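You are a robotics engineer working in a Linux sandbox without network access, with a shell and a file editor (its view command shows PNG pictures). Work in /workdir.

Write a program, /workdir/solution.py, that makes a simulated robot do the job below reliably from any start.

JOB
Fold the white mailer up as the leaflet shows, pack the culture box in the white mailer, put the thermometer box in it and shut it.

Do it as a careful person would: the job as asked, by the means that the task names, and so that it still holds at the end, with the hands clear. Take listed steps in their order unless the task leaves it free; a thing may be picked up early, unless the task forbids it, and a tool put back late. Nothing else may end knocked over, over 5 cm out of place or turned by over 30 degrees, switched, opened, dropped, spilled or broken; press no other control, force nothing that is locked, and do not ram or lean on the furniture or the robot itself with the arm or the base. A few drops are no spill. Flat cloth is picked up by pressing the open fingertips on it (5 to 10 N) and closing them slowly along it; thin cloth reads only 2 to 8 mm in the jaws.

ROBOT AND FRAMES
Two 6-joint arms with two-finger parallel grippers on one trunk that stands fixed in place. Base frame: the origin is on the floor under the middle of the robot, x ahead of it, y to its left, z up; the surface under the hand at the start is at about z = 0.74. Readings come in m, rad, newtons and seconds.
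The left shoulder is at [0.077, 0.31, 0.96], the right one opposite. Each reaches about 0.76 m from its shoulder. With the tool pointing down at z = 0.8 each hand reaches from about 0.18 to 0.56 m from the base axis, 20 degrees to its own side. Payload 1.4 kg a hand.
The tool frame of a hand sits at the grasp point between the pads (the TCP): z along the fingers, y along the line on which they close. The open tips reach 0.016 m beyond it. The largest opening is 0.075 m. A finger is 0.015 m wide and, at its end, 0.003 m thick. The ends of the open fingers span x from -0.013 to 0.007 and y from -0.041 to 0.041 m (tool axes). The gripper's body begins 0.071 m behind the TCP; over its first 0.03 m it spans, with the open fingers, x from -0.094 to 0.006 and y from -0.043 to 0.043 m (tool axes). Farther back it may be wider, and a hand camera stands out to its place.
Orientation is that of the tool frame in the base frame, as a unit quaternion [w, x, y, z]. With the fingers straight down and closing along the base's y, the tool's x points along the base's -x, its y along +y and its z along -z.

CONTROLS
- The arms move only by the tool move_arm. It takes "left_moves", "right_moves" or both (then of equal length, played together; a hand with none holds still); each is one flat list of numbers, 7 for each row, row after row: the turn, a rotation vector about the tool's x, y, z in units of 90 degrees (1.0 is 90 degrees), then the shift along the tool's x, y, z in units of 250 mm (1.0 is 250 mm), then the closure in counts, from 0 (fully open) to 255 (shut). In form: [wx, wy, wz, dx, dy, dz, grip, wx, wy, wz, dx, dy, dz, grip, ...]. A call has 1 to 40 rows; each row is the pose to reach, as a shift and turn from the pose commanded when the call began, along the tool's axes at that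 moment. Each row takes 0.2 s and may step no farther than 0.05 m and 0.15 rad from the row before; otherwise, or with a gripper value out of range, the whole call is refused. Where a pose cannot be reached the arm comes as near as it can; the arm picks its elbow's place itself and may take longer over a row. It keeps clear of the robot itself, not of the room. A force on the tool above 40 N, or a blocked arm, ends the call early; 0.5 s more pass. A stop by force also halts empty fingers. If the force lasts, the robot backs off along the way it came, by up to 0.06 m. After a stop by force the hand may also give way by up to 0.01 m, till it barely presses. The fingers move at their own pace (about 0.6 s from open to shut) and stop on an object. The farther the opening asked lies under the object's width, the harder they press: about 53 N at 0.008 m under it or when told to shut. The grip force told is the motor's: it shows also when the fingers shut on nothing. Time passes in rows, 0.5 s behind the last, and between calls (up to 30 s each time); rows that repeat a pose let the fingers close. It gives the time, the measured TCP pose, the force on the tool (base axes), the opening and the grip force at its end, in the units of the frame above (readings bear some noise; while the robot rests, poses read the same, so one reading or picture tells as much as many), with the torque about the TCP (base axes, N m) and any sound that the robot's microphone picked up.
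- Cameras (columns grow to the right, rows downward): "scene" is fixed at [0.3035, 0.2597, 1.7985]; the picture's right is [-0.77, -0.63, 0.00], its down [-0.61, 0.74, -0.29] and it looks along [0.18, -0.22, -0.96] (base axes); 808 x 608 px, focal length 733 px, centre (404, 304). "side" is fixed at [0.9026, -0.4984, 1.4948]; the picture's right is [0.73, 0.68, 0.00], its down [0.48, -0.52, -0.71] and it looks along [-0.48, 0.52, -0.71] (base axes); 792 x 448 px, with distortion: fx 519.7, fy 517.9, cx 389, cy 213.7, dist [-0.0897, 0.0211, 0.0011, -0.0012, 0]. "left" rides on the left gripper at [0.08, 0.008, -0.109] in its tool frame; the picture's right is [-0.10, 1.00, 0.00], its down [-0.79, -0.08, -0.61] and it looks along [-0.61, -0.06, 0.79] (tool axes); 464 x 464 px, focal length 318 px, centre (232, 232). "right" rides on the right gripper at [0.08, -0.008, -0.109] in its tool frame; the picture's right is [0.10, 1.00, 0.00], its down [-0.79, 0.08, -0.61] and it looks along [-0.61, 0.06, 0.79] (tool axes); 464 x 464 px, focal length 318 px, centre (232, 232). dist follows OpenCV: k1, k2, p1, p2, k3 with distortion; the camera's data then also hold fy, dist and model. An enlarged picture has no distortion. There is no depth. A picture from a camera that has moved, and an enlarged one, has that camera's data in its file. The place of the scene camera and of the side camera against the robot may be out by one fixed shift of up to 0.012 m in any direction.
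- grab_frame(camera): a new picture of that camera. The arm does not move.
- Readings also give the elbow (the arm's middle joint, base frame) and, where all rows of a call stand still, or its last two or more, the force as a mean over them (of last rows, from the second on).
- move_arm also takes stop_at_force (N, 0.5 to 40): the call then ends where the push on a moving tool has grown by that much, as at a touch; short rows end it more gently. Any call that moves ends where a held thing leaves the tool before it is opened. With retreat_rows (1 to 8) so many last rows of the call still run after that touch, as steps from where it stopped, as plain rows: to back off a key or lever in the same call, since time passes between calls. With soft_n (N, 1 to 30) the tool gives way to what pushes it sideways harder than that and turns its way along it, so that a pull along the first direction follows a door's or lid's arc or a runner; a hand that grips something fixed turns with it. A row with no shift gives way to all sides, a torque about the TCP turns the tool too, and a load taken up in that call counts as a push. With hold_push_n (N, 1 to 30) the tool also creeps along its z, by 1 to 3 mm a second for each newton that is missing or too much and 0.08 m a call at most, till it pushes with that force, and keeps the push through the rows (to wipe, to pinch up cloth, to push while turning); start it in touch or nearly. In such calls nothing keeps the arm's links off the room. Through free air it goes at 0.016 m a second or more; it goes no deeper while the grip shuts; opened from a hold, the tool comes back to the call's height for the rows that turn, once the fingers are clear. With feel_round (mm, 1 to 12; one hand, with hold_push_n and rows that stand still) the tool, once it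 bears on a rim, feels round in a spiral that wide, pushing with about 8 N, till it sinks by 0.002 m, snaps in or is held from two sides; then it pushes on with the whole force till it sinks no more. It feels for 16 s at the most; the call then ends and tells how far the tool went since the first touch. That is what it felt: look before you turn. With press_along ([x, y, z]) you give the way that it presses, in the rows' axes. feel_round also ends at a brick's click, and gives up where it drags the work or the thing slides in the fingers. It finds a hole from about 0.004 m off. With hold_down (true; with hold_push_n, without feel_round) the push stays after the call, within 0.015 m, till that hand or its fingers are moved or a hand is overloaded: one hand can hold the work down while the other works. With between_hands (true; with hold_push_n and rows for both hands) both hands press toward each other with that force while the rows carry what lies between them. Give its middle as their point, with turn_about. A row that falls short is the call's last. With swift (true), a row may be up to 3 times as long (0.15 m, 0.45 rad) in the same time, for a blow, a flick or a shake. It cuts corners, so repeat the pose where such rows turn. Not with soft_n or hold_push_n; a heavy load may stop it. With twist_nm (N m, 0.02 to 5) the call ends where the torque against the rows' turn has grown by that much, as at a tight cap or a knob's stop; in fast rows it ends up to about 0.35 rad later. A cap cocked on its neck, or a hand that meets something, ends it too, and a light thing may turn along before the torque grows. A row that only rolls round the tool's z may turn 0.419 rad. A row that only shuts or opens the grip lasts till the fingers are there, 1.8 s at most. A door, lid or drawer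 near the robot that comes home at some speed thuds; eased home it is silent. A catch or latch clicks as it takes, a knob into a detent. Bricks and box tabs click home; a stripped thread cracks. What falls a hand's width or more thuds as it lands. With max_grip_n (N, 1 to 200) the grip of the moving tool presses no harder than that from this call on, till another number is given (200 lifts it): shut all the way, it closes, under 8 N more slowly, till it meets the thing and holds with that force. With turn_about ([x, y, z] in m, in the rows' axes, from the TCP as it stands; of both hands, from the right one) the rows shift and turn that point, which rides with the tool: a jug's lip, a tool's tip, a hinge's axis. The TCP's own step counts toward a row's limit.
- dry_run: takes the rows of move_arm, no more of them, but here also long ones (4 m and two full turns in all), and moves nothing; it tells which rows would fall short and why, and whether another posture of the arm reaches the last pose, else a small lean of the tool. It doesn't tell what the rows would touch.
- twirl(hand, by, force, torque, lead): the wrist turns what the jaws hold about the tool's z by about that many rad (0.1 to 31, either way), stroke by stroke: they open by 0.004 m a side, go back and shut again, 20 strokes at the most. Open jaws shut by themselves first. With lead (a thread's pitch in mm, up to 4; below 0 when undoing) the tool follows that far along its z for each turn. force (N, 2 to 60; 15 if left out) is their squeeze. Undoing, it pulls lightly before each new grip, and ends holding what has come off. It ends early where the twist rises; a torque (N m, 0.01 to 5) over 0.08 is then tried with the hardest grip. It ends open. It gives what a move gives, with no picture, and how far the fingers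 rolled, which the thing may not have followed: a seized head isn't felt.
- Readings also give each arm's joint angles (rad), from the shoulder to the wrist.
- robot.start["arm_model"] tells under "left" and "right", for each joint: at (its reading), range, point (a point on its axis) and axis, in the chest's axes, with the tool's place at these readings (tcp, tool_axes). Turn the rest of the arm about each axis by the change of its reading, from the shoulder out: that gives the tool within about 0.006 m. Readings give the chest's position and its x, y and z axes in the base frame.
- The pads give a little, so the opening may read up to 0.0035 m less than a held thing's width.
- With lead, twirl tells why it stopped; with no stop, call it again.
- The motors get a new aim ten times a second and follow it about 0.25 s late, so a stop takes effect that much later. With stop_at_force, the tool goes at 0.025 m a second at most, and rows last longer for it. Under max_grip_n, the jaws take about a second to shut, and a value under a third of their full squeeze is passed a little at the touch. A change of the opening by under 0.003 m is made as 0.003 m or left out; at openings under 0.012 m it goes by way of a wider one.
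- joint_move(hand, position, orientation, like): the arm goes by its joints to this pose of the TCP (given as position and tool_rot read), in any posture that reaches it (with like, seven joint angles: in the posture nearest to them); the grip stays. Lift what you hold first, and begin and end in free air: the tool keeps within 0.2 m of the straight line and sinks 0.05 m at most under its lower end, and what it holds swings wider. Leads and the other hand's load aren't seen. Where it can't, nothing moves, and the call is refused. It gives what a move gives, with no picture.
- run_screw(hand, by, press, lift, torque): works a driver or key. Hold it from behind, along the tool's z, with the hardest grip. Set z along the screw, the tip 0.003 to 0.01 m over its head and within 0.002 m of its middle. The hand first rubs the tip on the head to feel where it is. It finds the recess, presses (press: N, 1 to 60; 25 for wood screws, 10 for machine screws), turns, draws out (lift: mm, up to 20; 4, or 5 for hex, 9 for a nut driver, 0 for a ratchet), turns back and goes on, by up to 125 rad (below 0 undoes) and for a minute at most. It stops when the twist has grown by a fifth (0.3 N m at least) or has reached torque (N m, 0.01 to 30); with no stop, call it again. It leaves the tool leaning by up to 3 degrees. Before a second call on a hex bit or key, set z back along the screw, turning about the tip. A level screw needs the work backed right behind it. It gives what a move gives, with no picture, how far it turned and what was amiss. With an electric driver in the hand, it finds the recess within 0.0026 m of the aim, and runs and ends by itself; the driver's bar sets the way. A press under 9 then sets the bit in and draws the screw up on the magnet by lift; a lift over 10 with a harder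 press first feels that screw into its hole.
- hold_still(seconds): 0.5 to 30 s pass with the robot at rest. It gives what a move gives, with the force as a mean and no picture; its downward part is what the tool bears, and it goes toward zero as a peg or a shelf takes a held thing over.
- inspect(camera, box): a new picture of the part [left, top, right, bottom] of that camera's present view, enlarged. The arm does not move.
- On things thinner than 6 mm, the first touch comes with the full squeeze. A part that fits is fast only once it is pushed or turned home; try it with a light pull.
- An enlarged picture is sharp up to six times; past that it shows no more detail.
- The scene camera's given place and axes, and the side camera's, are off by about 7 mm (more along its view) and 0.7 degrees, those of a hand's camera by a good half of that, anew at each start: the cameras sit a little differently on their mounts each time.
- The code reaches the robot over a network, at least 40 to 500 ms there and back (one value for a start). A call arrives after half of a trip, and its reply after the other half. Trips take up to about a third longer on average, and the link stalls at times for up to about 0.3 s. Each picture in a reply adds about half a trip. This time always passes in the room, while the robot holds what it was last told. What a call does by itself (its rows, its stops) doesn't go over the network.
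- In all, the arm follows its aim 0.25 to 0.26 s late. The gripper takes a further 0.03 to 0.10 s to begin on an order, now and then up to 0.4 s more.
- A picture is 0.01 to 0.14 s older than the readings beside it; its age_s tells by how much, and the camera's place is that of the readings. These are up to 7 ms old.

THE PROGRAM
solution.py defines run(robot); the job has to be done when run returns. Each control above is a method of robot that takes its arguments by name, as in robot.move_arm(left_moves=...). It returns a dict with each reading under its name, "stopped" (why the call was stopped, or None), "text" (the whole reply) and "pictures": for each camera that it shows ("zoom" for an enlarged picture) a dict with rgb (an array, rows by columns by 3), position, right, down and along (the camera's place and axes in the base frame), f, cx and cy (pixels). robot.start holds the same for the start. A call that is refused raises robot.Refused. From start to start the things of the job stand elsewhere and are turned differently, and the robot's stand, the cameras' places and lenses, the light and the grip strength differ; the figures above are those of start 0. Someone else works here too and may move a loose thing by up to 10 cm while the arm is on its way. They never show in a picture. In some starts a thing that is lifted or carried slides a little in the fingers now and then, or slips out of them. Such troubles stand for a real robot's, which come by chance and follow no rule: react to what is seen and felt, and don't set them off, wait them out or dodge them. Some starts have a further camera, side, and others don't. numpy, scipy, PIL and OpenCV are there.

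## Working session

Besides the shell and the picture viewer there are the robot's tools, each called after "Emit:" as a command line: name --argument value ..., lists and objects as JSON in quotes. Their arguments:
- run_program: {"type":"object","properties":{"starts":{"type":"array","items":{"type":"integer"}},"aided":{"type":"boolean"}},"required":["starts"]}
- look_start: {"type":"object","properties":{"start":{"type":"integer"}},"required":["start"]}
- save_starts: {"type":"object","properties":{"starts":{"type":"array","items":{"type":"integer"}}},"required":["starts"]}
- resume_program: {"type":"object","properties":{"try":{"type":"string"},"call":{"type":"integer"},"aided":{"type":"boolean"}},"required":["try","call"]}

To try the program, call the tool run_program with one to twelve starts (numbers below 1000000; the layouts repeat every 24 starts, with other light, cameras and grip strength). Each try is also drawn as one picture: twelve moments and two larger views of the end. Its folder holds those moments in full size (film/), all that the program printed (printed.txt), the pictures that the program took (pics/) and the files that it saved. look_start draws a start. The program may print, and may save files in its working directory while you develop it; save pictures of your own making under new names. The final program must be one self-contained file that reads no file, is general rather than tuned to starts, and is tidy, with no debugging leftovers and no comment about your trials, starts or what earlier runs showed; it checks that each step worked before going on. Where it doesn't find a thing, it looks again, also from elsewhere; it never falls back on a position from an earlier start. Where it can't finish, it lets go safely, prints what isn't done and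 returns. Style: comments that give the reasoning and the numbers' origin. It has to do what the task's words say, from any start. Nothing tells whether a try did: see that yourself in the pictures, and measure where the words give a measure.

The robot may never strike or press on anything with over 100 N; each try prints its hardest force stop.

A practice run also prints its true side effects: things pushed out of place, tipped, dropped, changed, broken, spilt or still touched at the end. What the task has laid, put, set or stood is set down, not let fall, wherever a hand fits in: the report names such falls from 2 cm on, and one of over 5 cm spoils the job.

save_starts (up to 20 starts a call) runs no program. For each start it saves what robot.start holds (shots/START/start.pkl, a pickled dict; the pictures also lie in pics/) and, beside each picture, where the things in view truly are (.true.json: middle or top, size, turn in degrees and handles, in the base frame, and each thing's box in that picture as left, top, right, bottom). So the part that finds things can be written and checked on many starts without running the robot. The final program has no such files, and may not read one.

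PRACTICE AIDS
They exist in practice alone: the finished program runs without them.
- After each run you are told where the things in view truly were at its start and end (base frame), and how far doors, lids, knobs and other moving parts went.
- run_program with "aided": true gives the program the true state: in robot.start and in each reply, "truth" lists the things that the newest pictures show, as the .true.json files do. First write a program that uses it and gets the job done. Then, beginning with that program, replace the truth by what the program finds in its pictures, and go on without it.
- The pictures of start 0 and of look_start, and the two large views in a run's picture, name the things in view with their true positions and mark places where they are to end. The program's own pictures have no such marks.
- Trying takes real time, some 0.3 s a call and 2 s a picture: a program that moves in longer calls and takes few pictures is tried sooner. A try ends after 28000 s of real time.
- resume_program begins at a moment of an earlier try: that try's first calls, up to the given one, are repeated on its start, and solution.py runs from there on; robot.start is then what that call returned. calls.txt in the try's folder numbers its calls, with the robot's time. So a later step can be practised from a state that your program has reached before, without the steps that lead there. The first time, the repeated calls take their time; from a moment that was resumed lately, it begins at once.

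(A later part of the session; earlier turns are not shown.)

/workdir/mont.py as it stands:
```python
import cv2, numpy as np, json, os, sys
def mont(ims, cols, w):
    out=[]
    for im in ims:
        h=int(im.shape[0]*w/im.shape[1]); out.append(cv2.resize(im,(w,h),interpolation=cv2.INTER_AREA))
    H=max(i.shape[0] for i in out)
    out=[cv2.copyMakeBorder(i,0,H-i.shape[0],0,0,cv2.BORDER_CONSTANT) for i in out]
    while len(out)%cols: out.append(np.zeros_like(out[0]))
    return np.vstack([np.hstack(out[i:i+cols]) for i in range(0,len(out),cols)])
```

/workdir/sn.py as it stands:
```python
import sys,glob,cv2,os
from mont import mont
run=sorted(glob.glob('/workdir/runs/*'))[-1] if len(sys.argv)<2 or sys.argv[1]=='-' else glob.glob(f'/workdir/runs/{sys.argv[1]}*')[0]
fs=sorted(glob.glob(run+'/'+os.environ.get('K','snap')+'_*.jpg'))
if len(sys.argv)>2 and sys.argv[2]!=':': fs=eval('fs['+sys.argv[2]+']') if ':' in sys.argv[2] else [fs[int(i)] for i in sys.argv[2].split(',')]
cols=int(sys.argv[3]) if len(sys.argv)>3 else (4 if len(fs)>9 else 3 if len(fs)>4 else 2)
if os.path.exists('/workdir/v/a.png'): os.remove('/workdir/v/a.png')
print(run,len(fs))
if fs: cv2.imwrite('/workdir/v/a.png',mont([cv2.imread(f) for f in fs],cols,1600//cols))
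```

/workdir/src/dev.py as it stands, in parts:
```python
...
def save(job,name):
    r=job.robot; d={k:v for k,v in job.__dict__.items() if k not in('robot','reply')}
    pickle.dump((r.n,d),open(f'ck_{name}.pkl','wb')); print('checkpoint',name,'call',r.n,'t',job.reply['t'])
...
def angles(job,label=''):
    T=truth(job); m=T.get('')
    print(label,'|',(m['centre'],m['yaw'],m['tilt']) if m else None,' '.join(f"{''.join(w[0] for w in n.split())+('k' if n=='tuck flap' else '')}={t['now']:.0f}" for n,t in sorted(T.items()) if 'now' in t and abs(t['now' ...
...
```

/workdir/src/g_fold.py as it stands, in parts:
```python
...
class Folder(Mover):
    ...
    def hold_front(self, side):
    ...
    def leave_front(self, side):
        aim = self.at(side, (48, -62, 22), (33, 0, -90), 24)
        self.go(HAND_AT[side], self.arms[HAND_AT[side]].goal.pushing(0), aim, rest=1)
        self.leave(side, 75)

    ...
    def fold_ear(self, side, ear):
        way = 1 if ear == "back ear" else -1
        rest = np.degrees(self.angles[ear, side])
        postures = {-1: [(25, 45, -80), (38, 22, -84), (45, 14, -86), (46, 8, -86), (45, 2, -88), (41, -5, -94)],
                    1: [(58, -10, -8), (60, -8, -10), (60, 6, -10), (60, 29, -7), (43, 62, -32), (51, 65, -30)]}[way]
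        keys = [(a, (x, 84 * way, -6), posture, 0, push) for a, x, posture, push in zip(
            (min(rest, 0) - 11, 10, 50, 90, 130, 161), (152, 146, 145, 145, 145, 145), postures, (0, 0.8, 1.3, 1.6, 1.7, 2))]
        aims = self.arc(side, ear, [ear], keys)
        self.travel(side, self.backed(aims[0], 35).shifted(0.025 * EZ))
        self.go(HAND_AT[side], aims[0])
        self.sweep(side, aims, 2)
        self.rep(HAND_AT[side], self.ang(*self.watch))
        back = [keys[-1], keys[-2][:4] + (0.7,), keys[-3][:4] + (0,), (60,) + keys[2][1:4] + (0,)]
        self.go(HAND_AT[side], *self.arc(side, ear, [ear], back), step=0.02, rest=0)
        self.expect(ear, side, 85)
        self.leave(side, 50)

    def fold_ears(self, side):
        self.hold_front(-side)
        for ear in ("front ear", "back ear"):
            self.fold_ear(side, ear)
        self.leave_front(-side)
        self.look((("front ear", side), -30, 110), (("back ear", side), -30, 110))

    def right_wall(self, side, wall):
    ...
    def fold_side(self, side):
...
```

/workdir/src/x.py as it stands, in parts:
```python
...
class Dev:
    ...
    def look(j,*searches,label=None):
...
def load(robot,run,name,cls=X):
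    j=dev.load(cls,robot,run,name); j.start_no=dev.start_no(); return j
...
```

```bash
cd /workdir/src; cat e_survey.py x.py dev.py plan.py; cat /tmp/p6.py; cat clear.py
```

```text
from d_rig import *


def aimed(hand, point, pitch=0.0, lean=0.0, roll=0.0):
    """Tool pose with the fingertips at point: straight down and facing away from the
    shoulder, then pitched outwards, leant sideways and rolled (degrees, mirrored for the right)."""
    s = SIDE[hand]
    yaw = np.arctan2(point[1] - 0.3 * s, point[0] - 0.06)
    a, b, c = np.radians([pitch, lean, roll])
    r = turn(EZ, yaw) @ turn(EY, -a) @ turn(EX, s * b) @ turn(EZ, s * c) @ R_DOWN
    return pose(r, np.asarray(point, float) - TIP_Z * r[:, 2])


def lowest(t, opening=0.075):
    return min(apply(t, p)[:, 2].min() for p in hand_parts(opening))


def parked(hand):
    return Aim(aimed(hand, [0.2, 0.55 * SIDE[hand], 0.95]), OPEN)


class Survey(Rig):
    """Finds the blank and uses it as the target on which arms and cameras are calibrated."""

    # (pitch, lean, roll) in degrees and height of the tips: spread over the postures of the job
    VIEWS = [(0, 0, 0, 0.22), (-10, 20, 60, 0.12), (25, 35, 100, 0.08), (45, 0, 50, 0.07), (10, -35, 20, 0.07),
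             (35, -30, -40, 0.08), (0, -10, -100, 0.07), (30, 25, -80, 0.08), (-10, 30, -20, 0.06), (15, 0, 10, 0.05)]

    def __init__(self, robot):
        super().__init__(robot)
        self.scene = Picture(robot.start["pictures"]["scene"])
        self.base = None
        self.angles = {}

    def scene_picture(self, pts=None, margin=15):
        """A picture of the scene camera, enlarged round these points."""
        if pts is None:
            pic = Picture(self.robot.grab_frame(camera="scene")["pictures"]["scene"])
        else:
            uv = self.scene.project(pts)
            h, w = self.scene.hidden.shape
            low = np.clip(uv.min(0) - margin, 0, [w - 40, h - 40])
            high = np.clip(uv.max(0) + margin, low + 40, [w, h])
            pic = Picture(self.robot.inspect(camera="scene", box=[int(v) for v in (*low, *high)])["pictures"]["zoom"])
        pic.pose = self.scene.pose
        for hand in HANDS:
            pic.hide(self.body(hand), int(0.006 * pic.f))
        return pic

    def park(self, *hands):
        self.follow(**{hand: self.swing(hand, parked(hand)) for hand in hands})

    def view_of_blank(self, hand, pitch, lean, roll, height):
        """The reachable pose of this posture whose picture would fix the camera best."""
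        arm, best = self.arms[hand], (-np.inf, None)
        for x in np.arange(0.24, 0.5, 0.04):
            for y in np.arange(-0.15, 0.26, 0.05):
                t = aimed(hand, [x, y * SIDE[hand], TABLE + height], pitch, lean, roll)
                if arm.motor_angles(t)[1] < 0.12 or apply(t, hand_parts(0)[-1])[:, 0].min() < 0.16:
                    continue
                t[2, 3] += max(0.0, TABLE + 0.05 - lowest(t))
                p = apply(inv(t @ arm.mount) @ self.base, RIM)
                uv = p[:, :2] / p[:, 2:]
                seen = (p[:, 2] > 0) & (np.abs(uv).max(1) < 0.68) & (uv[:, 1] < 0.6 * np.abs(uv[:, 0]) - 0.1)
                if seen.sum() > 30:
                    score = np.log(np.sum(1 / p[seen, 2] ** 2)) + np.linalg.slogdet(np.cov(uv[seen].T))[1]
                    best = max(best, (score, t), key=lambda c: c[0])
        return best[1]

    def measure_camera(self, pic):
        """Place a hand camera on the blank; a poor fit is begun again from other headings."""
        told = pic.pose
        seeds = sorted(((a, b) for a in range(-2, 3) for b in range(-2, 3)), key=lambda s: np.hypot(*s))
        for a, b in seeds:
            pic.pose = told @ twist([0.09 * a, 0.09 * b, 0, 0, 0, 0])
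            information, share = place_camera(pic, self.base)
            if share > 0.85:
                return information
        return None

    def calibrate(self, hand):
        arm = self.arms[hand]
        told, views, shots = arm.mount, [], []
        for k, posture in enumerate(self.VIEWS):
            t = self.view_of_blank(hand, *posture)
            if t is None:
                continue
            path = self.swing(hand, Aim(t, OPEN * (1 - k % 2)))
            self.follow(4, **{hand: [aim.shifted(EZ * max(0.0, TABLE + 0.05 - lowest(aim.t))) for aim in path]})
            self.learn_friction(hand)
            pic = self.hand_picture(hand)
            shots.append((pic, arm.opening))
            information = self.measure_camera(pic)
            if information is not None:
                views.append((arm.q, arm.heading, pic.pose, information))
                if len(views) in (1, 3):
                    arm.calibrate(told, fit_mount(shots, told), views)
                    arm.goal = Aim(arm.true_pose(), arm.goal.gap)
        fingers = fit_mount(shots, told)
        misfit = arm.calibrate(told, fingers, views)
        arm.goal = Aim(arm.true_pose(), arm.goal.gap)
        print(hand, len(views), 'views', round(misfit, 2), arm.friction*1000,arm.droop*1000)
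        self.park(hand)
        return views

    def survey(self):
        for hand in HANDS:
            self.take_over(hand)
        self.park(*HANDS)
        pic = self.scene_picture()
        self.base = place_blank(pic, find_blank(pic)[0])[0]
        pic = self.scene_picture(apply(self.base, RIM))
        self.base, share = place_blank(pic, self.base)
        place_camera(pic, self.base, (4, 3, 3))
        self.scene.pose = pic.pose
        for hand in HANDS:
            self.calibrate(hand)
"""experiment helpers (M frame in mm)"""
from g_fold import *
import dev, clear, sys, pickle
def short(k): return k if isinstance(k,str) else {'front ear':'fe','back ear':'be'}.get(k[0],k[0][0])+'RL'[k[1]<0]
D=np.radians
NAME={'front':'front wall','back':'back wall','lid':'lid','tuck':'tuck flap'}
for s_,w_ in ((1,'right'),(-1,'left')):
    NAME.update({('outer',s_):w_+' outer wall',('top',s_):w_+' wall top',('inner',s_):w_+' inner wall',('front ear',s_):w_+' front ear',('back ear',s_):w_+' back ear',('wing',s_):w_+' lid wing'})
class Dev:
    cams=('scene',); fake=False; clicks=0
    def where(j,h,y=None): a=j.arms[h]; return apply(inv(j.base)@a.true_pose(),[0,a.goal.y if y is None else y,TIP_Z])*1000
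    def rep(j,h,label,y=None): j.fake or print(label,h[0],j.where(h,y),'miss',j.where(h,y)-apply(inv(j.base),j.arms[h].goal.tip())*1000,'F',j.base[:3,:3].T@np.array(j.reply[h+'_force']),'w',round(j.reply[h+'_gripper_width']*1000,1),j.reply[h+'_grip_force'])
    def snap(j,label,cams=('side',),**k): dev.snap(j,label,cams=cams,**k)
    def refind(j):
        pic=j.scene_picture(apply(j.base,RIM),40); j.base,s=place_blank(pic,j.base,(40,30,20,12,6,3,3)); print('base',j.base[:2,3]*1000,np.degrees(np.arctan2(j.base[1,0],j.base[0,0])).round(1),round(s,2))
    watch=(); verbose=False
    def trace(j,h,axes):
        if j.fake or not j.watch or not j.verbose: return
        a=j.arms[h]; print('   ',j.ang(*j.watch),'push',axes.T@a.goal.push,'miss',1000*axes.T@(apply(a.true_pose(),[0,a.goal.y,TIP_Z])-a.goal.tip()),'F',-axes.T@j.reply[h+'_force'])
    def true_angles(j):
        T=dev.truth(j); return {k:D(T[n]['now']) for k,n in NAME.items() if n in T and 'now' in T[n]}
    def pictures(j): j._pics=super().pictures(); return j._pics
    def look(j,*searches,label=None):
        label=label or sys._getframe(1).f_code.co_name+str(sys._getframe(1).f_lineno)
        if j.fake: return j.flush(label)
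        b0,A0=j.base,dict(j.angles); pics=j.pictures(); T={}
        for r in j.robot.recent[-3:]: T.update({t['name'].replace('white mailer','').strip():t for t in r.get('truth') or []})
        TA={k:D(T[n]['now']) for k,n in NAME.items() if n in T and 'now' in T[n]}
        j.pictures=lambda:pics; shape=super().look(*searches); del j.pictures
        j.robot.npic+=1; pickle.dump((label,[dev.pack(p) for p in pics],b0,A0,searches,TA),open(f'look_{j.robot.npic:03d}.pkl','wb'))
        ims=[cv2.resize(p.rgb[...,::-1],(int(464*p.rgb.shape[1]/p.rgb.shape[0]),464),interpolation=cv2.INTER_AREA) for p in pics]; im=np.hstack(ims); cv2.putText(im,label,(8,30),0,1,(0,255,255),2); cv2.imwrite(f'look_{j.robot.npic:03d}.jpg',im)
        d=inv(b0)@j.base
        print(label,f'| {shape.share():.2f} moved {d[0,3]*1000:.0f},{d[1,3]*1000:.0f},{np.degrees(d[1,0]):.1f}',' '.join(short(k)+f'={np.degrees(v):.0f}'+(f'({np.degrees(TA[k]):.0f}!)' if abs(TA.get(k,v)-v)>D(3) else '') for k,v in j.angles.items() if abs(v)>D(3) or abs(TA.get(k,0))>D(3)))
        if j.use_truth: j.angles.update(TA)
        return shape
    use_truth=True; near={}; tips=False
    def flush(j,label=''):
        print('--',label,'; '.join(f'{k[0]}={v[0]*1000:.0f}({v[1]} {v[2]} {v[3]})' for k,v in j.near.items() if j.tips or not k[1])); j.near.clear()
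    def peek(j,label=''):
        if j.fake: return j.flush(label)
        j.snap(label,j.cams,r=.22)
        for h in HANDS:
            if 0<np.linalg.norm(j.arms[h].goal.push)<15: j.rep(h,'    ')
    def ang(j,*names):
        if j.fake: return ''
        T=dev.truth(j); m=T.get('')
        return ' '.join(f"{''.join(w[0] for w in n.split())}={T[n]['now'] if n in T else '?'}" for n in names)+(f" @{m['centre'][0]},{m['centre'][1]},{m['yaw']:.0f}" if m else '')
    def follow(j,rest=1,**paths):
        n=max(len(p) for p in paths.values()); worst=(9,); near={}; reach=(9,)
        for k in list(range(0,n,1 if j.fake else 3))+[n-1]:
            a={h:(paths[h][min(k,len(paths[h])-1)] if h in paths else j.arms[h].goal) for h in HANDS}
            worst=min(worst,clear.hands(j.arms['left'],a['left'].t,a['left'].gap,j.arms['right'],a['right'].t,a['right'].gap)+(k,))
            for h in paths:
                worst=min(worst,clear.trunk(j.arms[h],a[h].t,a[h].gap)+(k,)); reach=min(reach,(j.arms[h].motor_angles(a[h].t)[1],h,k))
            if j.fake:
                A=next((x.angles for x in a.values() if hasattr(x,'angles')),j.angles)
                for h in HANDS:
                    if h in paths or A is not j.angles:
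                        for name,(d,part) in [*clear.mailer(a[h].t,a[h].gap,j.base,A,True).items(),*[(n,(d,l.upper())) for n,(d,l) in clear.links(j.arms[h],a[h].t,j.base,A).items()]]:
                            key=h[0]+':'+clear.nm(name)+'*'*part.isupper()
                            if d<near.get(key,(.005,))[0]: near[key]=(d,part,k,' '.join(f'{short(c)}{np.degrees(a):.0f}' for c,a in A.items() if abs(a-j.angles.get(c,0))>.01))
        who=j.robot.n+1 if not j.fake else __import__('sys')._getframe(2).f_code.co_name+str(__import__('sys')._getframe(2).f_lineno)
        if worst[0]<0.005: print('!! clearance',round(worst[0]*1000),worst[1:],'of',n,'call',who)
        if reach[0]<(.15 if j.fake else 0.05): print('!! reach',round(reach[0],2),reach[1:],'of',n,'call',who)
        if not j.fake: return super().follow(rest,**paths)
        for k,v in near.items():
            key=(k,'tip' in v[1])
            if v[0]<j.near.get(key,(9,))[0]: j.near[key]=(v[0],v[1],who,v[3])
        j.rows+=n+rest+3
        for h,p in paths.items():
            arm=j.arms[h]; arm.goal=p[-1].towards(p[-1],0); arm.q=arm.motor_angles(arm.goal.t)[0]; arm.opening=max(arm.goal.gap,abs(arm.goal.y)/.522)
            j.reply[h+'_grip_force']=10 if .001<arm.goal.gap<.066 else 0
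    def go(j,hand,*aims,step=0.012,rest=1):
        path=[]; last=j.arms[hand].goal
        for b in aims:
            seg=through(last,[b],step); last=b
            if hasattr(b,'angles'):
                for i,x in enumerate(seg):
                    A=path[-1].angles if i==0 and path and hasattr(path[-1],'angles') else (A if i else b.angles)
                    x.angles={k:A.get(k,0)+(v-A.get(k,0))*(i+1)/len(seg) for k,v in b.angles.items()}
            path+=seg
        j.follow(rest,**{hand:path})
class X(Dev,Folder): pass
def load(robot,run,name,cls=X):
    j=dev.load(cls,robot,run,name); j.start_no=dev.start_no(); return j
def offline(run,name,cls=X):
    import pickle,glob
    n,d=pickle.load(open(glob.glob(f'/workdir/runs/{run}*/ck_{name}.pkl')[0],'rb')); j=cls.__new__(cls); j.__dict__.update(d); return j
def fake(x=.39,y=0,yaw=-90,**A):
    from plan import ang
    j=offline('022','survey'); j.fake=True; j.rows=0; j.reply={**{h+'_grip_force':0 for h in HANDS},**{h+'_force':[0,0,25] for h in HANDS}}; j.base=pose(turn(EZ,D(yaw)),[x,y,TABLE]); j.angles=ang(**A)
    for s,h in HAND_AT.items():
        a=j.arms[h]; a.errors=Arm.MEAN.copy(); a.errors[18:]=0; a.goal=j.ready(s); a.q=a.motor_angles(a.goal.t)[0]
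    return j
"""Development harness: counts calls, checkpoints, truth logging, labelled snapshots."""
import pickle, os, glob, re, numpy as np, cv2
np.set_printoptions(precision=1,suppress=True,linewidth=200)
class Proxy:
    def __init__(s,robot,n=0): s._r=robot; s.n=n; s.start=robot.start; s.Refused=robot.Refused; s.last=robot.start; s.npic=0; s.recent=[]
    def __getattr__(s,k):
        f=getattr(s._r,k)
        def call(**a):
            s.n+=1; r=f(**a); s.last=r; s.recent=s.recent[-3:]+[r]
            if r.get('stopped'): print('call',s.n,'STOPPED',r['stopped'])
            extra=[l for l in r['text'].split('\n') if not re.match(r'(t:|stops so far|stopped in|(left|right) joints allow|(left|right)_[a-z_ ]+:|chest|taken|[\d.]+ times)',l)]
            if extra: print('call',s.n,'TEXT',extra)
            return r
        return call
def save(job,name):
    r=job.robot; d={k:v for k,v in job.__dict__.items() if k not in('robot','reply')}
    pickle.dump((r.n,d),open(f'ck_{name}.pkl','wb')); print('checkpoint',name,'call',r.n,'t',job.reply['t'])
def load(cls,robot,run,name):
    n,d=pickle.load(open(glob.glob(f'/workdir/runs/{run}*/ck_{name}.pkl')[0],'rb'))
    job=cls.__new__(cls); job.__dict__.update(d); job.robot=Proxy(robot,n); job.reply=robot.start
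    return job
def truth(job):
    return {t['name'].replace('white mailer','').strip():t for t in job.robot.last.get('truth',[]) or []}
def angles(job,label=''):
    T=truth(job); m=T.get('')
    print(label,'|',(m['centre'],m['yaw'],m['tilt']) if m else None,' '.join(f"{''.join(w[0] for w in n.split())+('k' if n=='tuck flap' else '')}={t['now']:.0f}" for n,t in sorted(T.items()) if 'now' in t and abs(t['now'])>0.6))
def snap(job,label,centre=None,r=0.2,cams=('side',)):
    from c_see import Picture, apply, box_corners
    c=job.base[:3,3]+[0,0,0.04] if centre is None else np.array(centre)
    for cam in cams:
        if cam in('left','right'): im=job.robot.grab_frame(camera=cam)['pictures'][cam]['rgb']
        else:
            if cam=='side': d=pickle.load(open(f"/workdir/shots/{job.start_no}/start.pkl",'rb'))['pictures']['side']; p=Picture(d)
            else: p=job.scene
            u=p.project(c); k=r*p.f/np.linalg.norm(p.pose[:3,3]-c); h,w=p.hidden.shape
            b=[max(0,u[0]-k),max(0,u[1]-k*h/w),min(w,u[0]+k),min(h,u[1]+k*h/w)]
            im=job.robot.inspect(camera=cam,box=[int(v) for v in b])['pictures']['zoom']['rgb']
        im=im[...,::-1].copy(); cv2.putText(im,label,(8,30),0,1,(0,255,255),2)
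        job.robot.npic+=1; cv2.imwrite(f'snap_{job.robot.npic:03d}.jpg',im)
    angles(job,label)
def start_no(): return int(re.search(r'start(\d+)',os.getcwd()).group(1))
def pack(p):
    import copy; q=copy.copy(p); q.rgb=cv2.imencode('.png',p.rgb)[1]; q.hidden=cv2.imencode('.png',p.hidden)[1]; q.blue=None; return q
def unpack(q):
    q.rgb=cv2.imdecode(q.rgb,-1); q.hidden=cv2.imdecode(q.hidden,-1); q.blue=cv2.GaussianBlur(q.rgb[...,2].astype(np.float32),(0,0),.7); return q
"""dev: search hand orientations for the most room (mailer frame, mm)"""
from x import *
J=offline('022','survey')
for a in J.arms.values(): a.errors=Arm.MEAN.copy(); a.errors[18:]=0
def base(x,y=0,yaw=-90): return pose(turn(EZ,D(yaw)),[x,y,TABLE])
def orient(lean,bearing,roll,s=1):
    """hand leaning by lean towards bearing (0 own side, 90 front); camera from the front (0) round to the middle (90)"""
    b=D(bearing)
    return turn([np.sin(b),s*np.cos(b),0],D(lean))@turn(EZ,-s*D(roll))@frame(-EZ,-EY)
def tool(B,p,r,gap=0,finger=0): return B@pose(r,np.array(p,float)/1000-r@[0,finger*.522*gap,TIP_Z])
def ang(**k):
    m={'f':'front','b':'back','l':'lid','k':'tuck'}; n={'fe':'front ear','be':'back ear','o':'outer','t':'top','i':'inner','w':'wing'}; out={}
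    for key,v in k.items():
        if key in m: out[m[key]]=D(v)
        else:
            for s in ([1] if key[-1]=='R' else [-1] if key[-1]=='L' else [1,-1]): out[n[key.rstrip('RL')],s]=D(v)
    return out
def room(t,gap,B,A,skip=(),free=0.0):
    """least distance to the panels, leaving out the last 'free' m of the fingers for the panels in skip"""
    pts,idx,_=clear.shape(round(gap*1000)); w=apply(t,pts); best=(9,'','')
    for n,P in panel_poses(B,A).items():
        q=apply(inv(P),w); H=clear.HULL[n]; d2=(q[:,:2]@H[:,:2].T+H[:,2]).max(1); dz=np.abs(q[:,2]-0.0015)-0.0015
        d=np.where((d2>0)&(dz>0),np.hypot(d2,dz),np.maximum(d2,dz))
        if n in skip or abs(P[2,2])>.999 and P[2,3]<TABLE+.001: d=np.where(d>0,d*np.maximum(1,free/(.004+.25*(TIP_Z-pts[:,2]))),d) if n in skip else d+np.maximum(0,free-0.3*(TIP_Z-pts[:,2]))
        i=d.argmin(); best=min(best,(d[i],clear.nm(n),clear.PN[idx[i]]))
        if not(abs(P[2,2])>.999 and P[2,3]<TABLE+.001):
            d=clear.to_hand(apply(P,clear.RIMS[n]),t,gap)
            if n in skip: d=np.where(d>0,d*3+.005,d)
            i,k=np.unravel_index(d.argmin(),d.shape); best=min(best,(d[i,k],clear.nm(n),clear.PN[k]))
    return best
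def score(s,p,o,states,gap=0,finger=0,others=(),skip=(),xs=(.335,.40),floor=-9,cap=.025):
    h='right' if s>0 else 'left'; arm=J.arms[h]; r=orient(*o,s); res=[]
    for x in xs:
        m=arm.motor_angles(tool(base(x),p,r,gap,finger))[1]; res.append(((m-.08)*.1,f'reach{x}'))
    if min(res)[0]<floor: return min(res)
    B=base(xs[0]); t=tool(B,p,r,gap,finger)
    pts=clear.shape(round(gap*1000))[0]; res.append(((apply(t,pts)[:,2]-TABLE+np.maximum(0,.03-.3*(TIP_Z-pts[:,2]))).min(),'table'))
    if min(res)[0]<floor: return min(res)
    c=clear.trunk(arm,t,gap); res.append((c[0],f'trunk{c[1:]}'))
    for A in states:
        if min(res)[0]<floor: return min(res)
        c=room(t,gap,B,A,skip,.03); res.append((c[0],f'{c[1:]}'))
    for (p2,o2,g2,f2) in others:
        for x in xs:
            if min(res)[0]<floor: return min(res)
            B=base(x); c=clear.hands(arm,tool(B,p,r,gap,finger),gap,J.arms['left' if s>0 else 'right'],tool(B,p2,orient(*o2,-s),g2,f2),g2); res.append((c[0],f'hands{c[1:]}'))
    return min(res)
def search(s,p,states,leans=range(10,81,10),fwds=range(-60,121,15),rolls=range(-150,181,30),top=6,**k):
    out=[]
    for o in [(a,b,c) for a in leans for b in fwds for c in rolls]:
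        floor=sorted(v[0] for v in out)[-top] if len(out)>=top else -.02
        v=score(s,p,o,states,floor=floor,**k)
        if v[0]>=floor: out.append((v[0],o,v[1]))
    for v in sorted(out,reverse=True)[:top]: print(f'  {v[0]*1000:.0f}',v[1],v[2])

def behind(name,A,p): return apply(panel_poses(np.eye(4),A)[name],np.array(p)/1000)*1000

def chain(s,keys,leans,fwds,rolls,w=.00006,cap=.015,**k):
    """best sequence of orientations: keys = [(tip, states, kwargs)]"""
    O=[(a,b,c) for a in leans for b in fwds for c in rolls]; R=np.array([orient(*o,s) for o in O])
    dist=np.degrees(np.arccos(np.clip((np.einsum('aij,bij->ab',R,R)-1)/2,-1,1)))
    cost=np.zeros(len(O)); back=[]; S=[]
    for p,states,kw in keys:
        sc=[score(s,p,o,states,floor=-.004,**{**k,**kw}) for o in O]; S.append(sc)
        c=np.array([(cap-min(cap,v[0]))**2/cap*(1 if v[0]>0 else 5) for v in sc])
        m=cost[:,None]+w*dist**2/20; back.append(m.argmin(0)); cost=m.min(0)+c
    i=cost.argmin(); out=[]
    for n in range(len(keys)-1,-1,-1): out.append((keys[n][0],O[i],S[n][i])); i=back[n][i]
    for p,o,v in out[::-1]: print('  ',np.round(p),o,f'{v[0]*1000:.0f}',v[1])

def terms(s,p,o,states,gap=0,finger=0,others=(),skip=(),xs=(.34,.39),back=0,under=.004):
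    """{what: (clearance, wanted)}"""
    h='right' if s>0 else 'left'; arm=J.arms[h]; r=orient(*o,s); res={}
    res['reach']=(.1*min(arm.motor_angles(tool(base(x),p,r,gap,finger)@pose(None,[0,0,-b]))[1] for x in xs for b in {0,back}),.022)
    B=base(xs[0]); t=tool(B,p,r,gap,finger); pts,idx,_=clear.shape(round(gap*1000)); w=apply(t,pts)
    res['table']=((w[:,2]-TABLE-.003+np.maximum(0,.02-.25*(TIP_Z-pts[:,2]))).min(),.012)
    res['trunk']=(clear.trunk(arm,t,gap)[0],.014)
    for A in states:
        for n,P in panel_poses(B,A).items():
            if abs(P[2,2])>.999 and P[2,3]<TABLE+.001: continue
            q=apply(inv(P),w); H=clear.HULL[n]; d2=(q[:,:2]@H[:,:2].T+H[:,2]).max(1); dz=np.abs(q[:,2]-0.0015)-0.0015
            d=np.where((d2>0)&(dz>0),np.hypot(d2,dz),np.maximum(d2,dz))
            if d.min()>.03: continue
            e=clear.to_hand(apply(P,clear.RIMS[n]),t,gap)
            if n in skip: v=(min(3*d[pts[:,2]<TIP_Z-.006].min()-.003,e[:,[0,4]].min()+.002,e[:,[1,2,5,6]].min(),e[:,[3,7,8,9,10,11,12]].min()-.006),under)
            else: v=(min((d+np.maximum(0,.007-.15*(TIP_Z-pts[:,2]))).min(),(e+np.array([.005,.002,0,0]*2+[0]*5)).min()),.012)
            res[clear.nm(n)]=min(v,res.get(clear.nm(n),v))
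    for A in states:
        for x in xs:
            c=min(clear.links(arm,tool(base(x),p,r,gap,finger),base(x),A).values()); res['links']=min((c[0],.015),res.get('links',(9,)))
    for (p2,o2,g2,f2) in others:
        for x in xs:
            B=base(x); c=clear.hands(arm,tool(B,p,r,gap,finger),gap,J.arms['left' if s>0 else 'right'],tool(B,p2,orient(*o2,-s),g2,f2),g2); res['hands']=min((c[0],.02),res.get('hands',(9,)))
    return res
def show(T): return ' '.join(f'{k}={v[0]*1000:.0f}' for k,v in sorted(T.items(),key=lambda kv:kv[1][0]-kv[1][1]) if v[0]<v[1])
def pen(T): return sum(max(0,w-v)**2/.012 for v,w in T.values())
def tune(s,keys,w=.00004,rounds=5,seed=0,**k):
    """keys = [(tip, posture, states, kwargs)]: local search of the postures"""
    rng=np.random.default_rng(seed); O=[np.array(key[1],float) for key in keys]
    def sc(i,o): return terms(s,keys[i][0],o,keys[i][2],**{**k,**keys[i][3]})
    def d2(a,b): return np.degrees(apart(pose(orient(*a,s)),pose(orient(*b,s)))[1])**2*w/20
    def cost(i,o): return pen(sc(i,o))+sum(d2(o,O[m]) for m in (i-1,i+1) if 0<=m<len(O))
    for r in range(rounds):
        for i in range(len(O)):
            c=cost(i,O[i])
            for _ in range(25):
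                o=np.round(O[i]+rng.normal(size=3)*[6,12,16]*.75**r*rng.choice([.5,1,2])); n=cost(i,o)
                if n<c: c,O[i]=n,o
    for i,o in enumerate(O): print('  ',np.round(keys[i][0]),tuple(int(x) for x in o),show(sc(i,o)))
def best(s,p,states,leans=range(0,81,10),fwds=range(-90,136,22),rolls=range(-150,91,30),top=6,**k):
    out=[]
    for o in [(a,b,c) for a in leans for b in (fwds if a else [0]) for c in rolls]:
        if J.arms['right' if s>0 else 'left'].motor_angles(tool(base(.365),p,orient(*o,s),k.get('gap',0),k.get('finger',0)))[1]<.1: continue
        T=terms(s,p,o,states,**k); out.append((pen(T),o,show(T)))
    for v in sorted(out)[:top]: print('  ',v[1],v[2])
import sys; sys.path.insert(0,'/workdir/src')
from x import *
for x in (.345,.40):
    print('x',x)
    j=fake(x,f=88); j.raise_back(); j.angles.update(__import__('plan').ang(f=88,b=85,fe=-40,be=-14)); j.fold_ears(1); j.fold_ears(-1)
    j.hold_front(1); j.right_wall(-1,'back'); j.leave_front(1); j.look()
    j.fold_side(1); j.expect('back',1,88); j.fold_side(-1)
"""dev: clearances between hands, arms, mailer panels, table (metres)"""
from d_rig import *
from scipy.spatial import ConvexHull
import functools
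def _edges(p,step):
    h=ConvexHull(p); pts=[p]
    es={tuple(sorted((a,b))) for s in h.simplices for a,b in ((s[0],s[1]),(s[1],s[2]),(s[0],s[2]))}
    for a,b in es:
        n=int(np.linalg.norm(p[a]-p[b])/step)
        if n: pts.append(p[a]+(p[b]-p[a])*(np.arange(1,n+1)/(n+1))[:,None])
    return np.concatenate(pts),np.unique(h.equations.round(6),axis=0)
@functools.lru_cache(None)
def shape(mm):
    parts=hand_parts(mm/1000*1.044); out=[_edges(p,0.003 if i in(0,4) else 0.006 if i<8 else 0.012) for i,p in enumerate(parts)]
    pts=np.concatenate([o[0] for o in out]); idx=np.concatenate([[i]*len(o[0]) for i,o in enumerate(out)])
    n=max(len(o[1]) for o in out); pl=np.array([np.concatenate([o[1]]+[o[1][:1]]*(n-len(o[1]))) for o in out])
    return pts,idx,pl
PN=['f+tip','f+1','f+2','f+3','f-tip','f-1','f-2','f-3','rail','cyl','j5','stalk','cam']
def to_hand(pts,t,opening):
    pl=shape(round(opening*1000))[2]; q=apply(inv(t),pts)
    d=(q@pl.reshape(-1,4)[:,:3].T+pl.reshape(-1,4)[:,3]).reshape(len(q),*pl.shape[:2]).max(2)
    return d  # points x parts
from scipy.optimize import nnls
LB={'fore':(2,(.10,.325),(-.04,.04),(1.25,1.318)),'j4':(3,(.29,.365),(-.04,.04),(1.245,1.318)),'j5':(3,(.35,.413),(-.035,.035),(1.175,1.252)),'grip':(4,(.295,.355),(-.03,.03),(1.13,1.245))}
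def pieces(arm,t,opening):
    h=arm.hand; q=arm.motor_angles(t)[0]+arm.errors[:6]; points,axes=LINES[h]; T=arm.foot(arm.errors); F=[]
    for i in range(5): T=T@about(points[i],axes[i],q[i]-Q_REF[i]); F.append(T@pose(None,[0,.3*SIDE[h],0]))
    d={n:apply(F[v[0]],box_corners(*v[1:])) for n,v in LB.items()}
    d.update({n:apply(t,p) for n,p in zip(PN,hand_parts(opening*1.044)) if n!='j5'}); return d
def cdist(P,Q):
    M=(P[:,None]-Q[None]).reshape(-1,3); w,_=nnls(np.vstack([M.T,np.full(len(M),10.)]),[0,0,0,10.]); return np.linalg.norm(M.T@w)
def between(pa,pb,cap=0.06):
    na,nb=list(pa),list(pb); A,B=np.array([pa[n] for n in na]),np.array([pb[n] for n in nb])
    ca,cb=A.mean(1),B.mean(1); u=cb[None]-ca[:,None]; u/=np.linalg.norm(u,axis=2,keepdims=True)
    low=np.einsum('jpk,ijk->ijp',B,u).min(2)-np.einsum('ipk,ijk->ijp',A,u).max(2)
    best=(cap,'','')
    for k in np.argsort(low,None):
        i,j=divmod(k,len(nb))
        if low[i,j]-0.008>=best[0] or best[0]<=1e-5: break
        d=cdist(A[i],B[j])-(0.008 if na[i] in LB or nb[j] in LB else 0)
        best=min(best,(d,na[i],nb[j]))
    return best
def hands(a,ta,oa,b,tb,ob): return between(pieces(a,ta,oa),pieces(b,tb,ob))
def trunk(arm,t,opening):
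    """clearance to the shoulder plate (x<0.135, z .82...90) and to the own upper arm"""
    P=pieces(arm,t,opening); P.pop('fore'); h=arm.hand
    q=arm.motor_angles(t)[0]; points,axes=LINES[h]; T=about(points[0],axes[0],q[0])@about(points[1],axes[1],q[1])@pose(None,[0,.3*SIDE[h],0])
    return between(P,{'plate':box_corners((-.2,.135),(-.45,.45),(.81,.905)),'upper':apply(T,box_corners((.045,.115),(-.04,.04),(.92,1.2)))})
def _hull(o):
    return ConvexHull(o).equations
HULL={n:_hull(p[3]) for n,p in PANELS.items()}
RIMS={n:np.c_[along_outline(p[3],0.003)[0],np.full(len(along_outline(p[3],0.003)[0]),0.0015)] if n[0]!='top' else np.array([[np.sign(n[1])*.1696,y,.0015] for y in np.linspace(-.058,.058,30)]) for n,p in PANELS.items()}
def mailer(t,opening,base,angles,notips=False):
    """{panel:(distance,part)}"""
    pts,idx,_=shape(round(opening*1000)); w=apply(t,pts); out={}
    for n,P in panel_poses(base,angles).items():
        q=apply(inv(P),w); d2=(q[:,:2]@HULL[n][:,:2].T+HULL[n][:,2]).max(1); dz=np.abs(q[:,2]-0.0015)-0.0015
        d=np.where((d2>0)&(dz>0),np.hypot(d2,dz),np.maximum(d2,dz))
        flat=P[2,2]>.999 and P[2,3]<TABLE+.001
        if notips and flat: continue
        i=d.argmin(); out[n]=(d[i],PN[idx[i]])
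        if notips and d[i]<.01:
            d=to_hand(apply(P,RIMS[n]),t,opening); i,k=np.unravel_index(d.argmin(),d.shape); out[n]=min(out[n],(d[i,k],PN[k]))
    if notips:
        d=w[:,2]-TABLE+np.where(pts[:,2]>-.005,.01,0); i=d.argmin(); out['table']=(d[i],PN[idx[i]])
    return out
def nm(n): return n if isinstance(n,str) else n[0]+'+-'[n[1]<0]
def near(t,opening,base,angles,lim=0.006):
    return ' '.join(f"{nm(n)}:{d*1000:.0f}({p})" for n,(d,p) in mailer(t,opening,base,angles).items() if d<lim)

def _faces(n):
    o=PANELS[n][3]; g=np.stack(np.meshgrid(np.arange(o[:,0].min(),o[:,0].max(),.012),np.arange(o[:,1].min(),o[:,1].max(),.012)),-1).reshape(-1,2); g=g[inside(o,g)]
    return np.concatenate([RIMS[n][::2],np.c_[g,np.full(len(g),.0015)]])
FACES={n:_faces(n) for n in PANELS}
def links(arm,t,base,angles):
    """{panel:(distance,link)} for the arm's links"""
    h=arm.hand; q=arm.motor_angles(t)[0]+arm.errors[:6]; points,axes=LINES[h]; T=arm.foot(arm.errors); F=[]
    for i in range(5): T=T@about(points[i],axes[i],q[i]-Q_REF[i]); F.append(inv(T@pose(None,[0,.3*SIDE[h],0])))
    out={}
    for n,P in panel_poses(base,angles).items():
        if n not in('lid','tuck') and n[0] not in('wing','inner'): continue
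        for l,v in LB.items():
            p=apply(F[v[0]]@P,FACES[n]); B=np.array(v[1:]); e=np.maximum(B[:,0]-p,p-B[:,1])
            d=(np.linalg.norm(np.maximum(e,0),axis=1)+np.minimum(e.max(1),0)).min(); out[n]=min(out.get(n,(9,)),(d,l))
    return out
```

```bash
cd /workdir/src; sed -i 's/1: \[(58, -10, -8), (60, -8, -10), (60, 6, -10)/1: [(58, 0, -4), (60, -2, -8), (60, 8, -10)/' g_fold.py; time python /tmp/p6.py
```

```text
x 0.345
-- raise_back50 
-- raise_back54 
-- back over r:wing+=-3(f+2 sweep76 back37)
-- raise_back78 
-- fold_ears102 l:front=-2(f-1 hold_front14 ); r:front ear+=-3(f+1 fold_ear93 beR110); r:wing+=-1(rail sweep76 beR123)
-- fold_ears102 l:front ear-=-3(f-1 sweep76 beL110)
-- <module>6 
-- fold_side126 r:wing+=1(f+2 crack157 ); r:front ear+=-2(f+3 crack162 ); r:back ear+=1(f+2 crack162 )
-- fold_side169 r:outer+=1(f-1 fold_side141 iR70 oR89 tR92); r:top+=2(f-1 fold_side141 iR70 oR89 tR92); r:front ear+=-4(f-1 fold_side150 )
-- fold_side126 l:front ear-=-2(f-3 crack162 ); l:back ear-=2(f-2 crack162 )
-- fold_side169 l:outer-=1(f+1 fold_side141 iL70 oL89 tL92); l:top-=2(f+1 fold_side141 iL70 oL89 tL92); l:front ear-=-4(f+1 fold_side150 ); l:tuck*=3(J5 fold_side162 )
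x 0.4
-- raise_back50 
-- raise_back54 
-- back over r:wing+=-3(f+2 sweep76 back37)
-- raise_back78 
-- fold_ears102 l:front=-2(f-1 hold_front14 ); r:front ear+=-3(f+1 sweep76 beR110); r:wing+=-1(rail sweep76 beR123)
-- fold_ears102 l:front ear-=-3(f-1 sweep76 beL110)
-- <module>6 
-- fold_side126 r:wing+=1(f+2 crack157 ); r:front ear+=-2(f+3 crack162 ); r:back ear+=1(f+2 crack162 )
-- fold_side169 r:outer+=1(f-1 fold_side141 iR70 oR89 tR92); r:top+=2(f-1 fold_side141 iR70 oR89 tR92); r:front ear+=-4(f-1 fold_side150 )
-- fold_side126 l:front ear-=-2(f-3 crack162 ); l:back ear-=2(f-2 crack162 )
-- fold_side169 l:outer-=1(f+1 fold_side141 iL70 oL89 tL92); l:top-=2(f+1 fold_side141 iL70 oL89 tL92); l:front ear-=-4(f+1 fold_side150 ); l:tuck*=2(J5 fold_side162 )
real	0m23.593s
user	0m23.540s
sys	0m0.136s
```

```bash
cd /workdir; cat > solution.py <<'E'
import sys; sys.path.insert(0,'/workdir/src')
from x import *
def run(robot):
    j=load(robot,'037','back'); j.cams=('side',); j.clicks=0
    j.watch=('front wall','back wall')
    j.fold_ears(1); j.fold_ears(-1); dev.save(j,'ears')
    if np.degrees(j.angles['back'])<82:
        j.hold_front(1); j.right_wall(-1,'back'); j.leave_front(1); j.look(('back',40,100)); dev.save(j,'walls')
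    j.watch=('right wall top','right inner wall')
    j.fold_side(1); dev.save(j,'side1')
    j.watch=('left wall top','left inner wall')
    j.fold_side(-1); dev.save(j,'sides')
E
```

```text
(no output)
```

Emit:
resume_program --try "runs/037_start12" --call 142 --aided true

```text
start 12: the program ran to its end; ended at 655 s after 222 calls; force stops 0; side effects: none; picture: runs/048_start12/film.png
truly, at the start (base frame, m): white mailer middle [0.395, 0.006, 0.741], turned -90.0 degrees; culture box middle [0.415, 0.313, 0.749], turned 2.0 degrees; white mailer inside top [0.399, 0.006, 0.743], turned -90.0 degrees; thermometer box middle [0.505, -0.293, 0.749], turned -89.0 degrees; white mailer right front ear middle [0.304, -0.122, 0.741], turned to -0.0 degrees (shut 90.0, open 0.0); white mailer left inner wall middle [0.395, 0.21, 0.741], turned to 0.0 degrees (shut 90.0, open 0.0); white mailer left wall top middle [0.395, 0.175, 0.741], turned to 0.0 degrees (shut 90.0, open 0.0); white mailer left outer wall middle [0.395, 0.141, 0.741], turned to 0.0 degrees (shut 90.0, open 0.0); white mailer right outer wall middle [0.396, -0.129, 0.741], turned to 0.0 degrees (shut 90.0, open 0.0); white mailer left front ear middle [0.303, 0.133, 0.741], turned to -0.0 degrees (shut 90.0, open 0.0); white mailer right wall top middle [0.396, -0.164, 0.741], turned to 0.0 degrees (shut 90.0, open 0.0); white mailer front wall middle [0.303, 0.005, 0.741], turned to 0.0 degrees (shut 90.0, open 0.0); white mailer right inner wall middle [0.396, -0.199, 0.741], turned to 0.0 degrees (shut 90.0, open 0.0); white mailer left back ear middle [0.487, 0.133, 0.741], turned to 0.0 degrees (shut 90.0, open 0.0); white mailer right back ear middle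 [0.487, -0.121, 0.741], turned to 0.0 degrees (shut 90.0, open 0.0); white mailer back wall middle [0.488, 0.006, 0.741], turned to -0.0 degrees (shut 90.0, open 0.0)
truly, at the end (base frame, m): white mailer middle [0.403, 0.007, 0.741], turned -89.0 degrees; culture box middle [0.415, 0.313, 0.749], turned 2.0 degrees; white mailer inside top [0.407, 0.007, 0.743], turned -89.0 degrees; thermometer box middle [0.505, -0.293, 0.749], turned -89.0 degrees; white mailer right lid wing middle [0.46, -0.107, 0.865], turned to 18.5 degrees (shut 90.0, open 0.0); white mailer left lid wing middle [0.463, 0.123, 0.865], turned to 1.4 degrees (shut 90.0, open 0.0); white mailer right wall top middle [0.405, -0.093, 0.805], turned to 80.8 degrees (shut 90.0, open 0.0); white mailer left wall top middle [0.401, 0.107, 0.805], turned to 79.9 degrees (shut 90.0, open 0.0); white mailer right front ear middle [0.371, -0.094, 0.771], turned to 89.6 degrees (shut 90.0, open 0.0); white mailer right outer wall middle [0.405, -0.097, 0.773], turned to 89.6 degrees (shut 90.0, open 0.0); white mailer left outer wall middle [0.401, 0.11, 0.773], turned to 89.6 degrees (shut 90.0, open 0.0); white mailer right inner wall middle [0.405, -0.09, 0.775], turned to 98.5 degrees (shut 90.0, open 0.0); white mailer left inner wall middle [0.401, 0.103, 0.775], turned to 99.3 degrees (shut 90.0, open 0.0); white mailer right back ear middle [0.439, -0.093, 0.772], turned to 89.5 degrees (shut 90.0, open 0.0); white mailer left back ear middle [0.436, 0.107, 0.772], turned to 89.5 degrees (shut 90.0, open 0.0); white mailer tuck flap middle [0.466, 0.008, 0.952], turned to 0.1 degrees (shut 90.0, open 0.0)
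truly, parts that move: white mailer right front ear turns from 90 (shut) to 0 (open) degrees: -0 at the start, -40.4 to 165 on the way, 89.6 at the end; white mailer left inner wall turns from 90 (shut) to 0 (open) degrees: 0 at the start, 0 to 110.6 on the way, 99.3 at the end; white mailer left wall top turns from 90 (shut) to 0 (open) degrees: 0 at the start, -1.3 to 92.6 on the way, 79.9 at the end; white mailer left outer wall turns from 90 (shut) to 0 (open) degrees: 0 at the start, 0 to 90.4 on the way, 89.6 at the end; white mailer right outer wall turns from 90 (shut) to 0 (open) degrees: 0 at the start, -0.1 to 90.4 on the way, 89.6 at the end; white mailer left front ear turns from 90 (shut) to 0 (open) degrees: -0 at the start, -40.4 to 164.7 on the way, 89.6 at the end; white mailer right wall top turns from 90 (shut) to 0 (open) degrees: 0 at the start, -0.4 to 90.7 on the way, 80.8 at the end; white mailer front wall turns from 90 (shut) to 0 (open) degrees: 0 at the start, 0 to 92 on the way, 90.5 at the end
holding l [-51.4 -63.1  17.8] miss [-3.4 -1.6 -4.2] F [-0.3 -3.6 21.8] w 2.0 51.4
fw=90.3 bw=82.9 @0.399,0.005,-88 r [ 60.7 -41.9  22.9] miss [ 0.8 -2.1 -1.1] F [ 0.9 -2.4  0. ] w 0.0 38.9
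fw=90.4 bw=72.5 @0.399,0.005,-88 r [59.7 44.1 27.2] miss [-0.2  1.9  1. ] F [0.8 0.6 1. ] w 0.0 35.6
fold_ears102 | 0.96 moved 0,1,0.2 front=89 back=72 feR=80 beR=84 wR=18 feL=-40 beL=-15
holding r [ 52.5 -61.5  18.2] miss [ 4.5 -0.  -3.8] F [ 2.6 -2.9 23.8] w 2.0 52.6
fw=90.9 bw=72.5 @0.4,0.005,-89 l [-60.7 -41.6  22.9] miss [-0.9 -1.8 -1.1] F [-1.5 -0.9  1.6] w 0.0 40.0
fw=90.9 bw=70.0 @0.4,0.005,-89 l [-59.3  48.3  30. ] miss [0.6 0.7 0.4] F [ 0.1 -1.   2.1] w 0.0 36.2
fold_ears102 | 0.94 moved -1,1,-0.2 front=90 back=70 feR=80 beR=84 wR=18 feL=90 beL=85
checkpoint ears call 246 t 446.5
holding r [ 51.6 -60.8  19.2] miss [ 3.6  0.7 -2.8] F [ 1.4 -1.6 22.7] w 2.0 52.0
run8 | 0.93 moved -1,1,-0.2 front=90 back=85 feR=80 beR=84 wR=18 feL=90 beL=85
checkpoint walls call 264 t 479.1
rolled rwt=0.1 riw=37.2 @0.401,0.004,-89 r [173.2  -7.7   3.2] miss [ 6.2 -2.7  0.2] F [ 0.3 -1.7 26.4] w 57.7 6.1
fold_side126 | 0.92 moved 3,0,0.1 front=90 back=84 iR=14 feR=85 beR=84 wR=18 feL=90 beL=85
holding l [-51.7 -62.7  17.6] miss [-3.7 -1.2 -4.4] F [-1.  -1.6 22.9] w 2.0 51.9
rwt=69.6 riw=110.4 @0.403,0.004,-89 r [100.4 -11.   30.5] miss [0.4 7.  5.5] F [-1.7  1.  -1.4] w 8.6 51.4
call 304 TEXT ['heard: click, click']
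rwt=81.2 riw=99.1 @0.403,0.004,-89 r [101.1 -14.   16.6] miss [ 1.1  4.  -5.4] F [ 0.7  1.4 13. ] w 9.4 11.3
fold_side169 | 0.87 moved -0,2,0.2 front=90 back=88 oR=89 tR=66(81!) iR=96 feR=81(90!) beR=85(90!) wR=18 feL=90 beL=85
checkpoint side1 call 314 t 563.5
rolled lwt=-0.0 liw=37.8 @0.403,0.006,-89 l [-172.5   -8.1    1.3] miss [-5.5 -3.1 -1.7] F [-0.4 -0.1 24. ] w 55.8 12.8
fold_side126 | 0.87 moved -2,0,-0.1 front=90 back=88 oR=89 tR=67(81!) iR=96 feR=88 beR=87 wR=18 tL=-13(-1!) iL=27(11!) feL=90 beL=85
holding r [ 52.6 -62.2  18.4] miss [ 4.6 -0.7 -3.6] F [ 3.6 -3.7 25.2] w 2.0 51.5
lwt=69.5 liw=110.6 @0.403,0.007,-89 l [-100.8  -10.9   29.7] miss [-0.8  7.1  4.7] F [ 1.   2.  -1.7] w 8.6 50.8
call 354 TEXT ['heard: click, click']
lwt=80.6 liw=99.8 @0.403,0.007,-89 l [-101.2  -14.6   17.2] miss [-1.2  3.4 -4.8] F [ 1.9  1.1 13.3] w 9.4 9.9
fold_side169 | 0.83 moved -0,1,-0.3 front=90 back=90 oR=89 tR=68(81!) iR=96 feR=86(90!) beR=88 wR=18 oL=89 tL=67(80!) iL=97 feL=88 beL=81(90!)
checkpoint sides call 364 t 654.0
```

```bash
cd /workdir; ls runs/048_start12 | head -40; K=look python sn.py - -2: 1
```

```text
calls.txt
ck_ears.pkl
ck_side1.pkl
ck_sides.pkl
ck_walls.pkl
film
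film.png
look_001.jpg
look_001.pkl
look_002.jpg
look_002.pkl
look_003.jpg
look_003.pkl
look_004.jpg
look_004.pkl
look_005.jpg
look_005.pkl
look_006.jpg
look_006.pkl
look_007.jpg
look_007.pkl
pics
printed.txt
solution.py
/workdir/runs/048_start12 2
```

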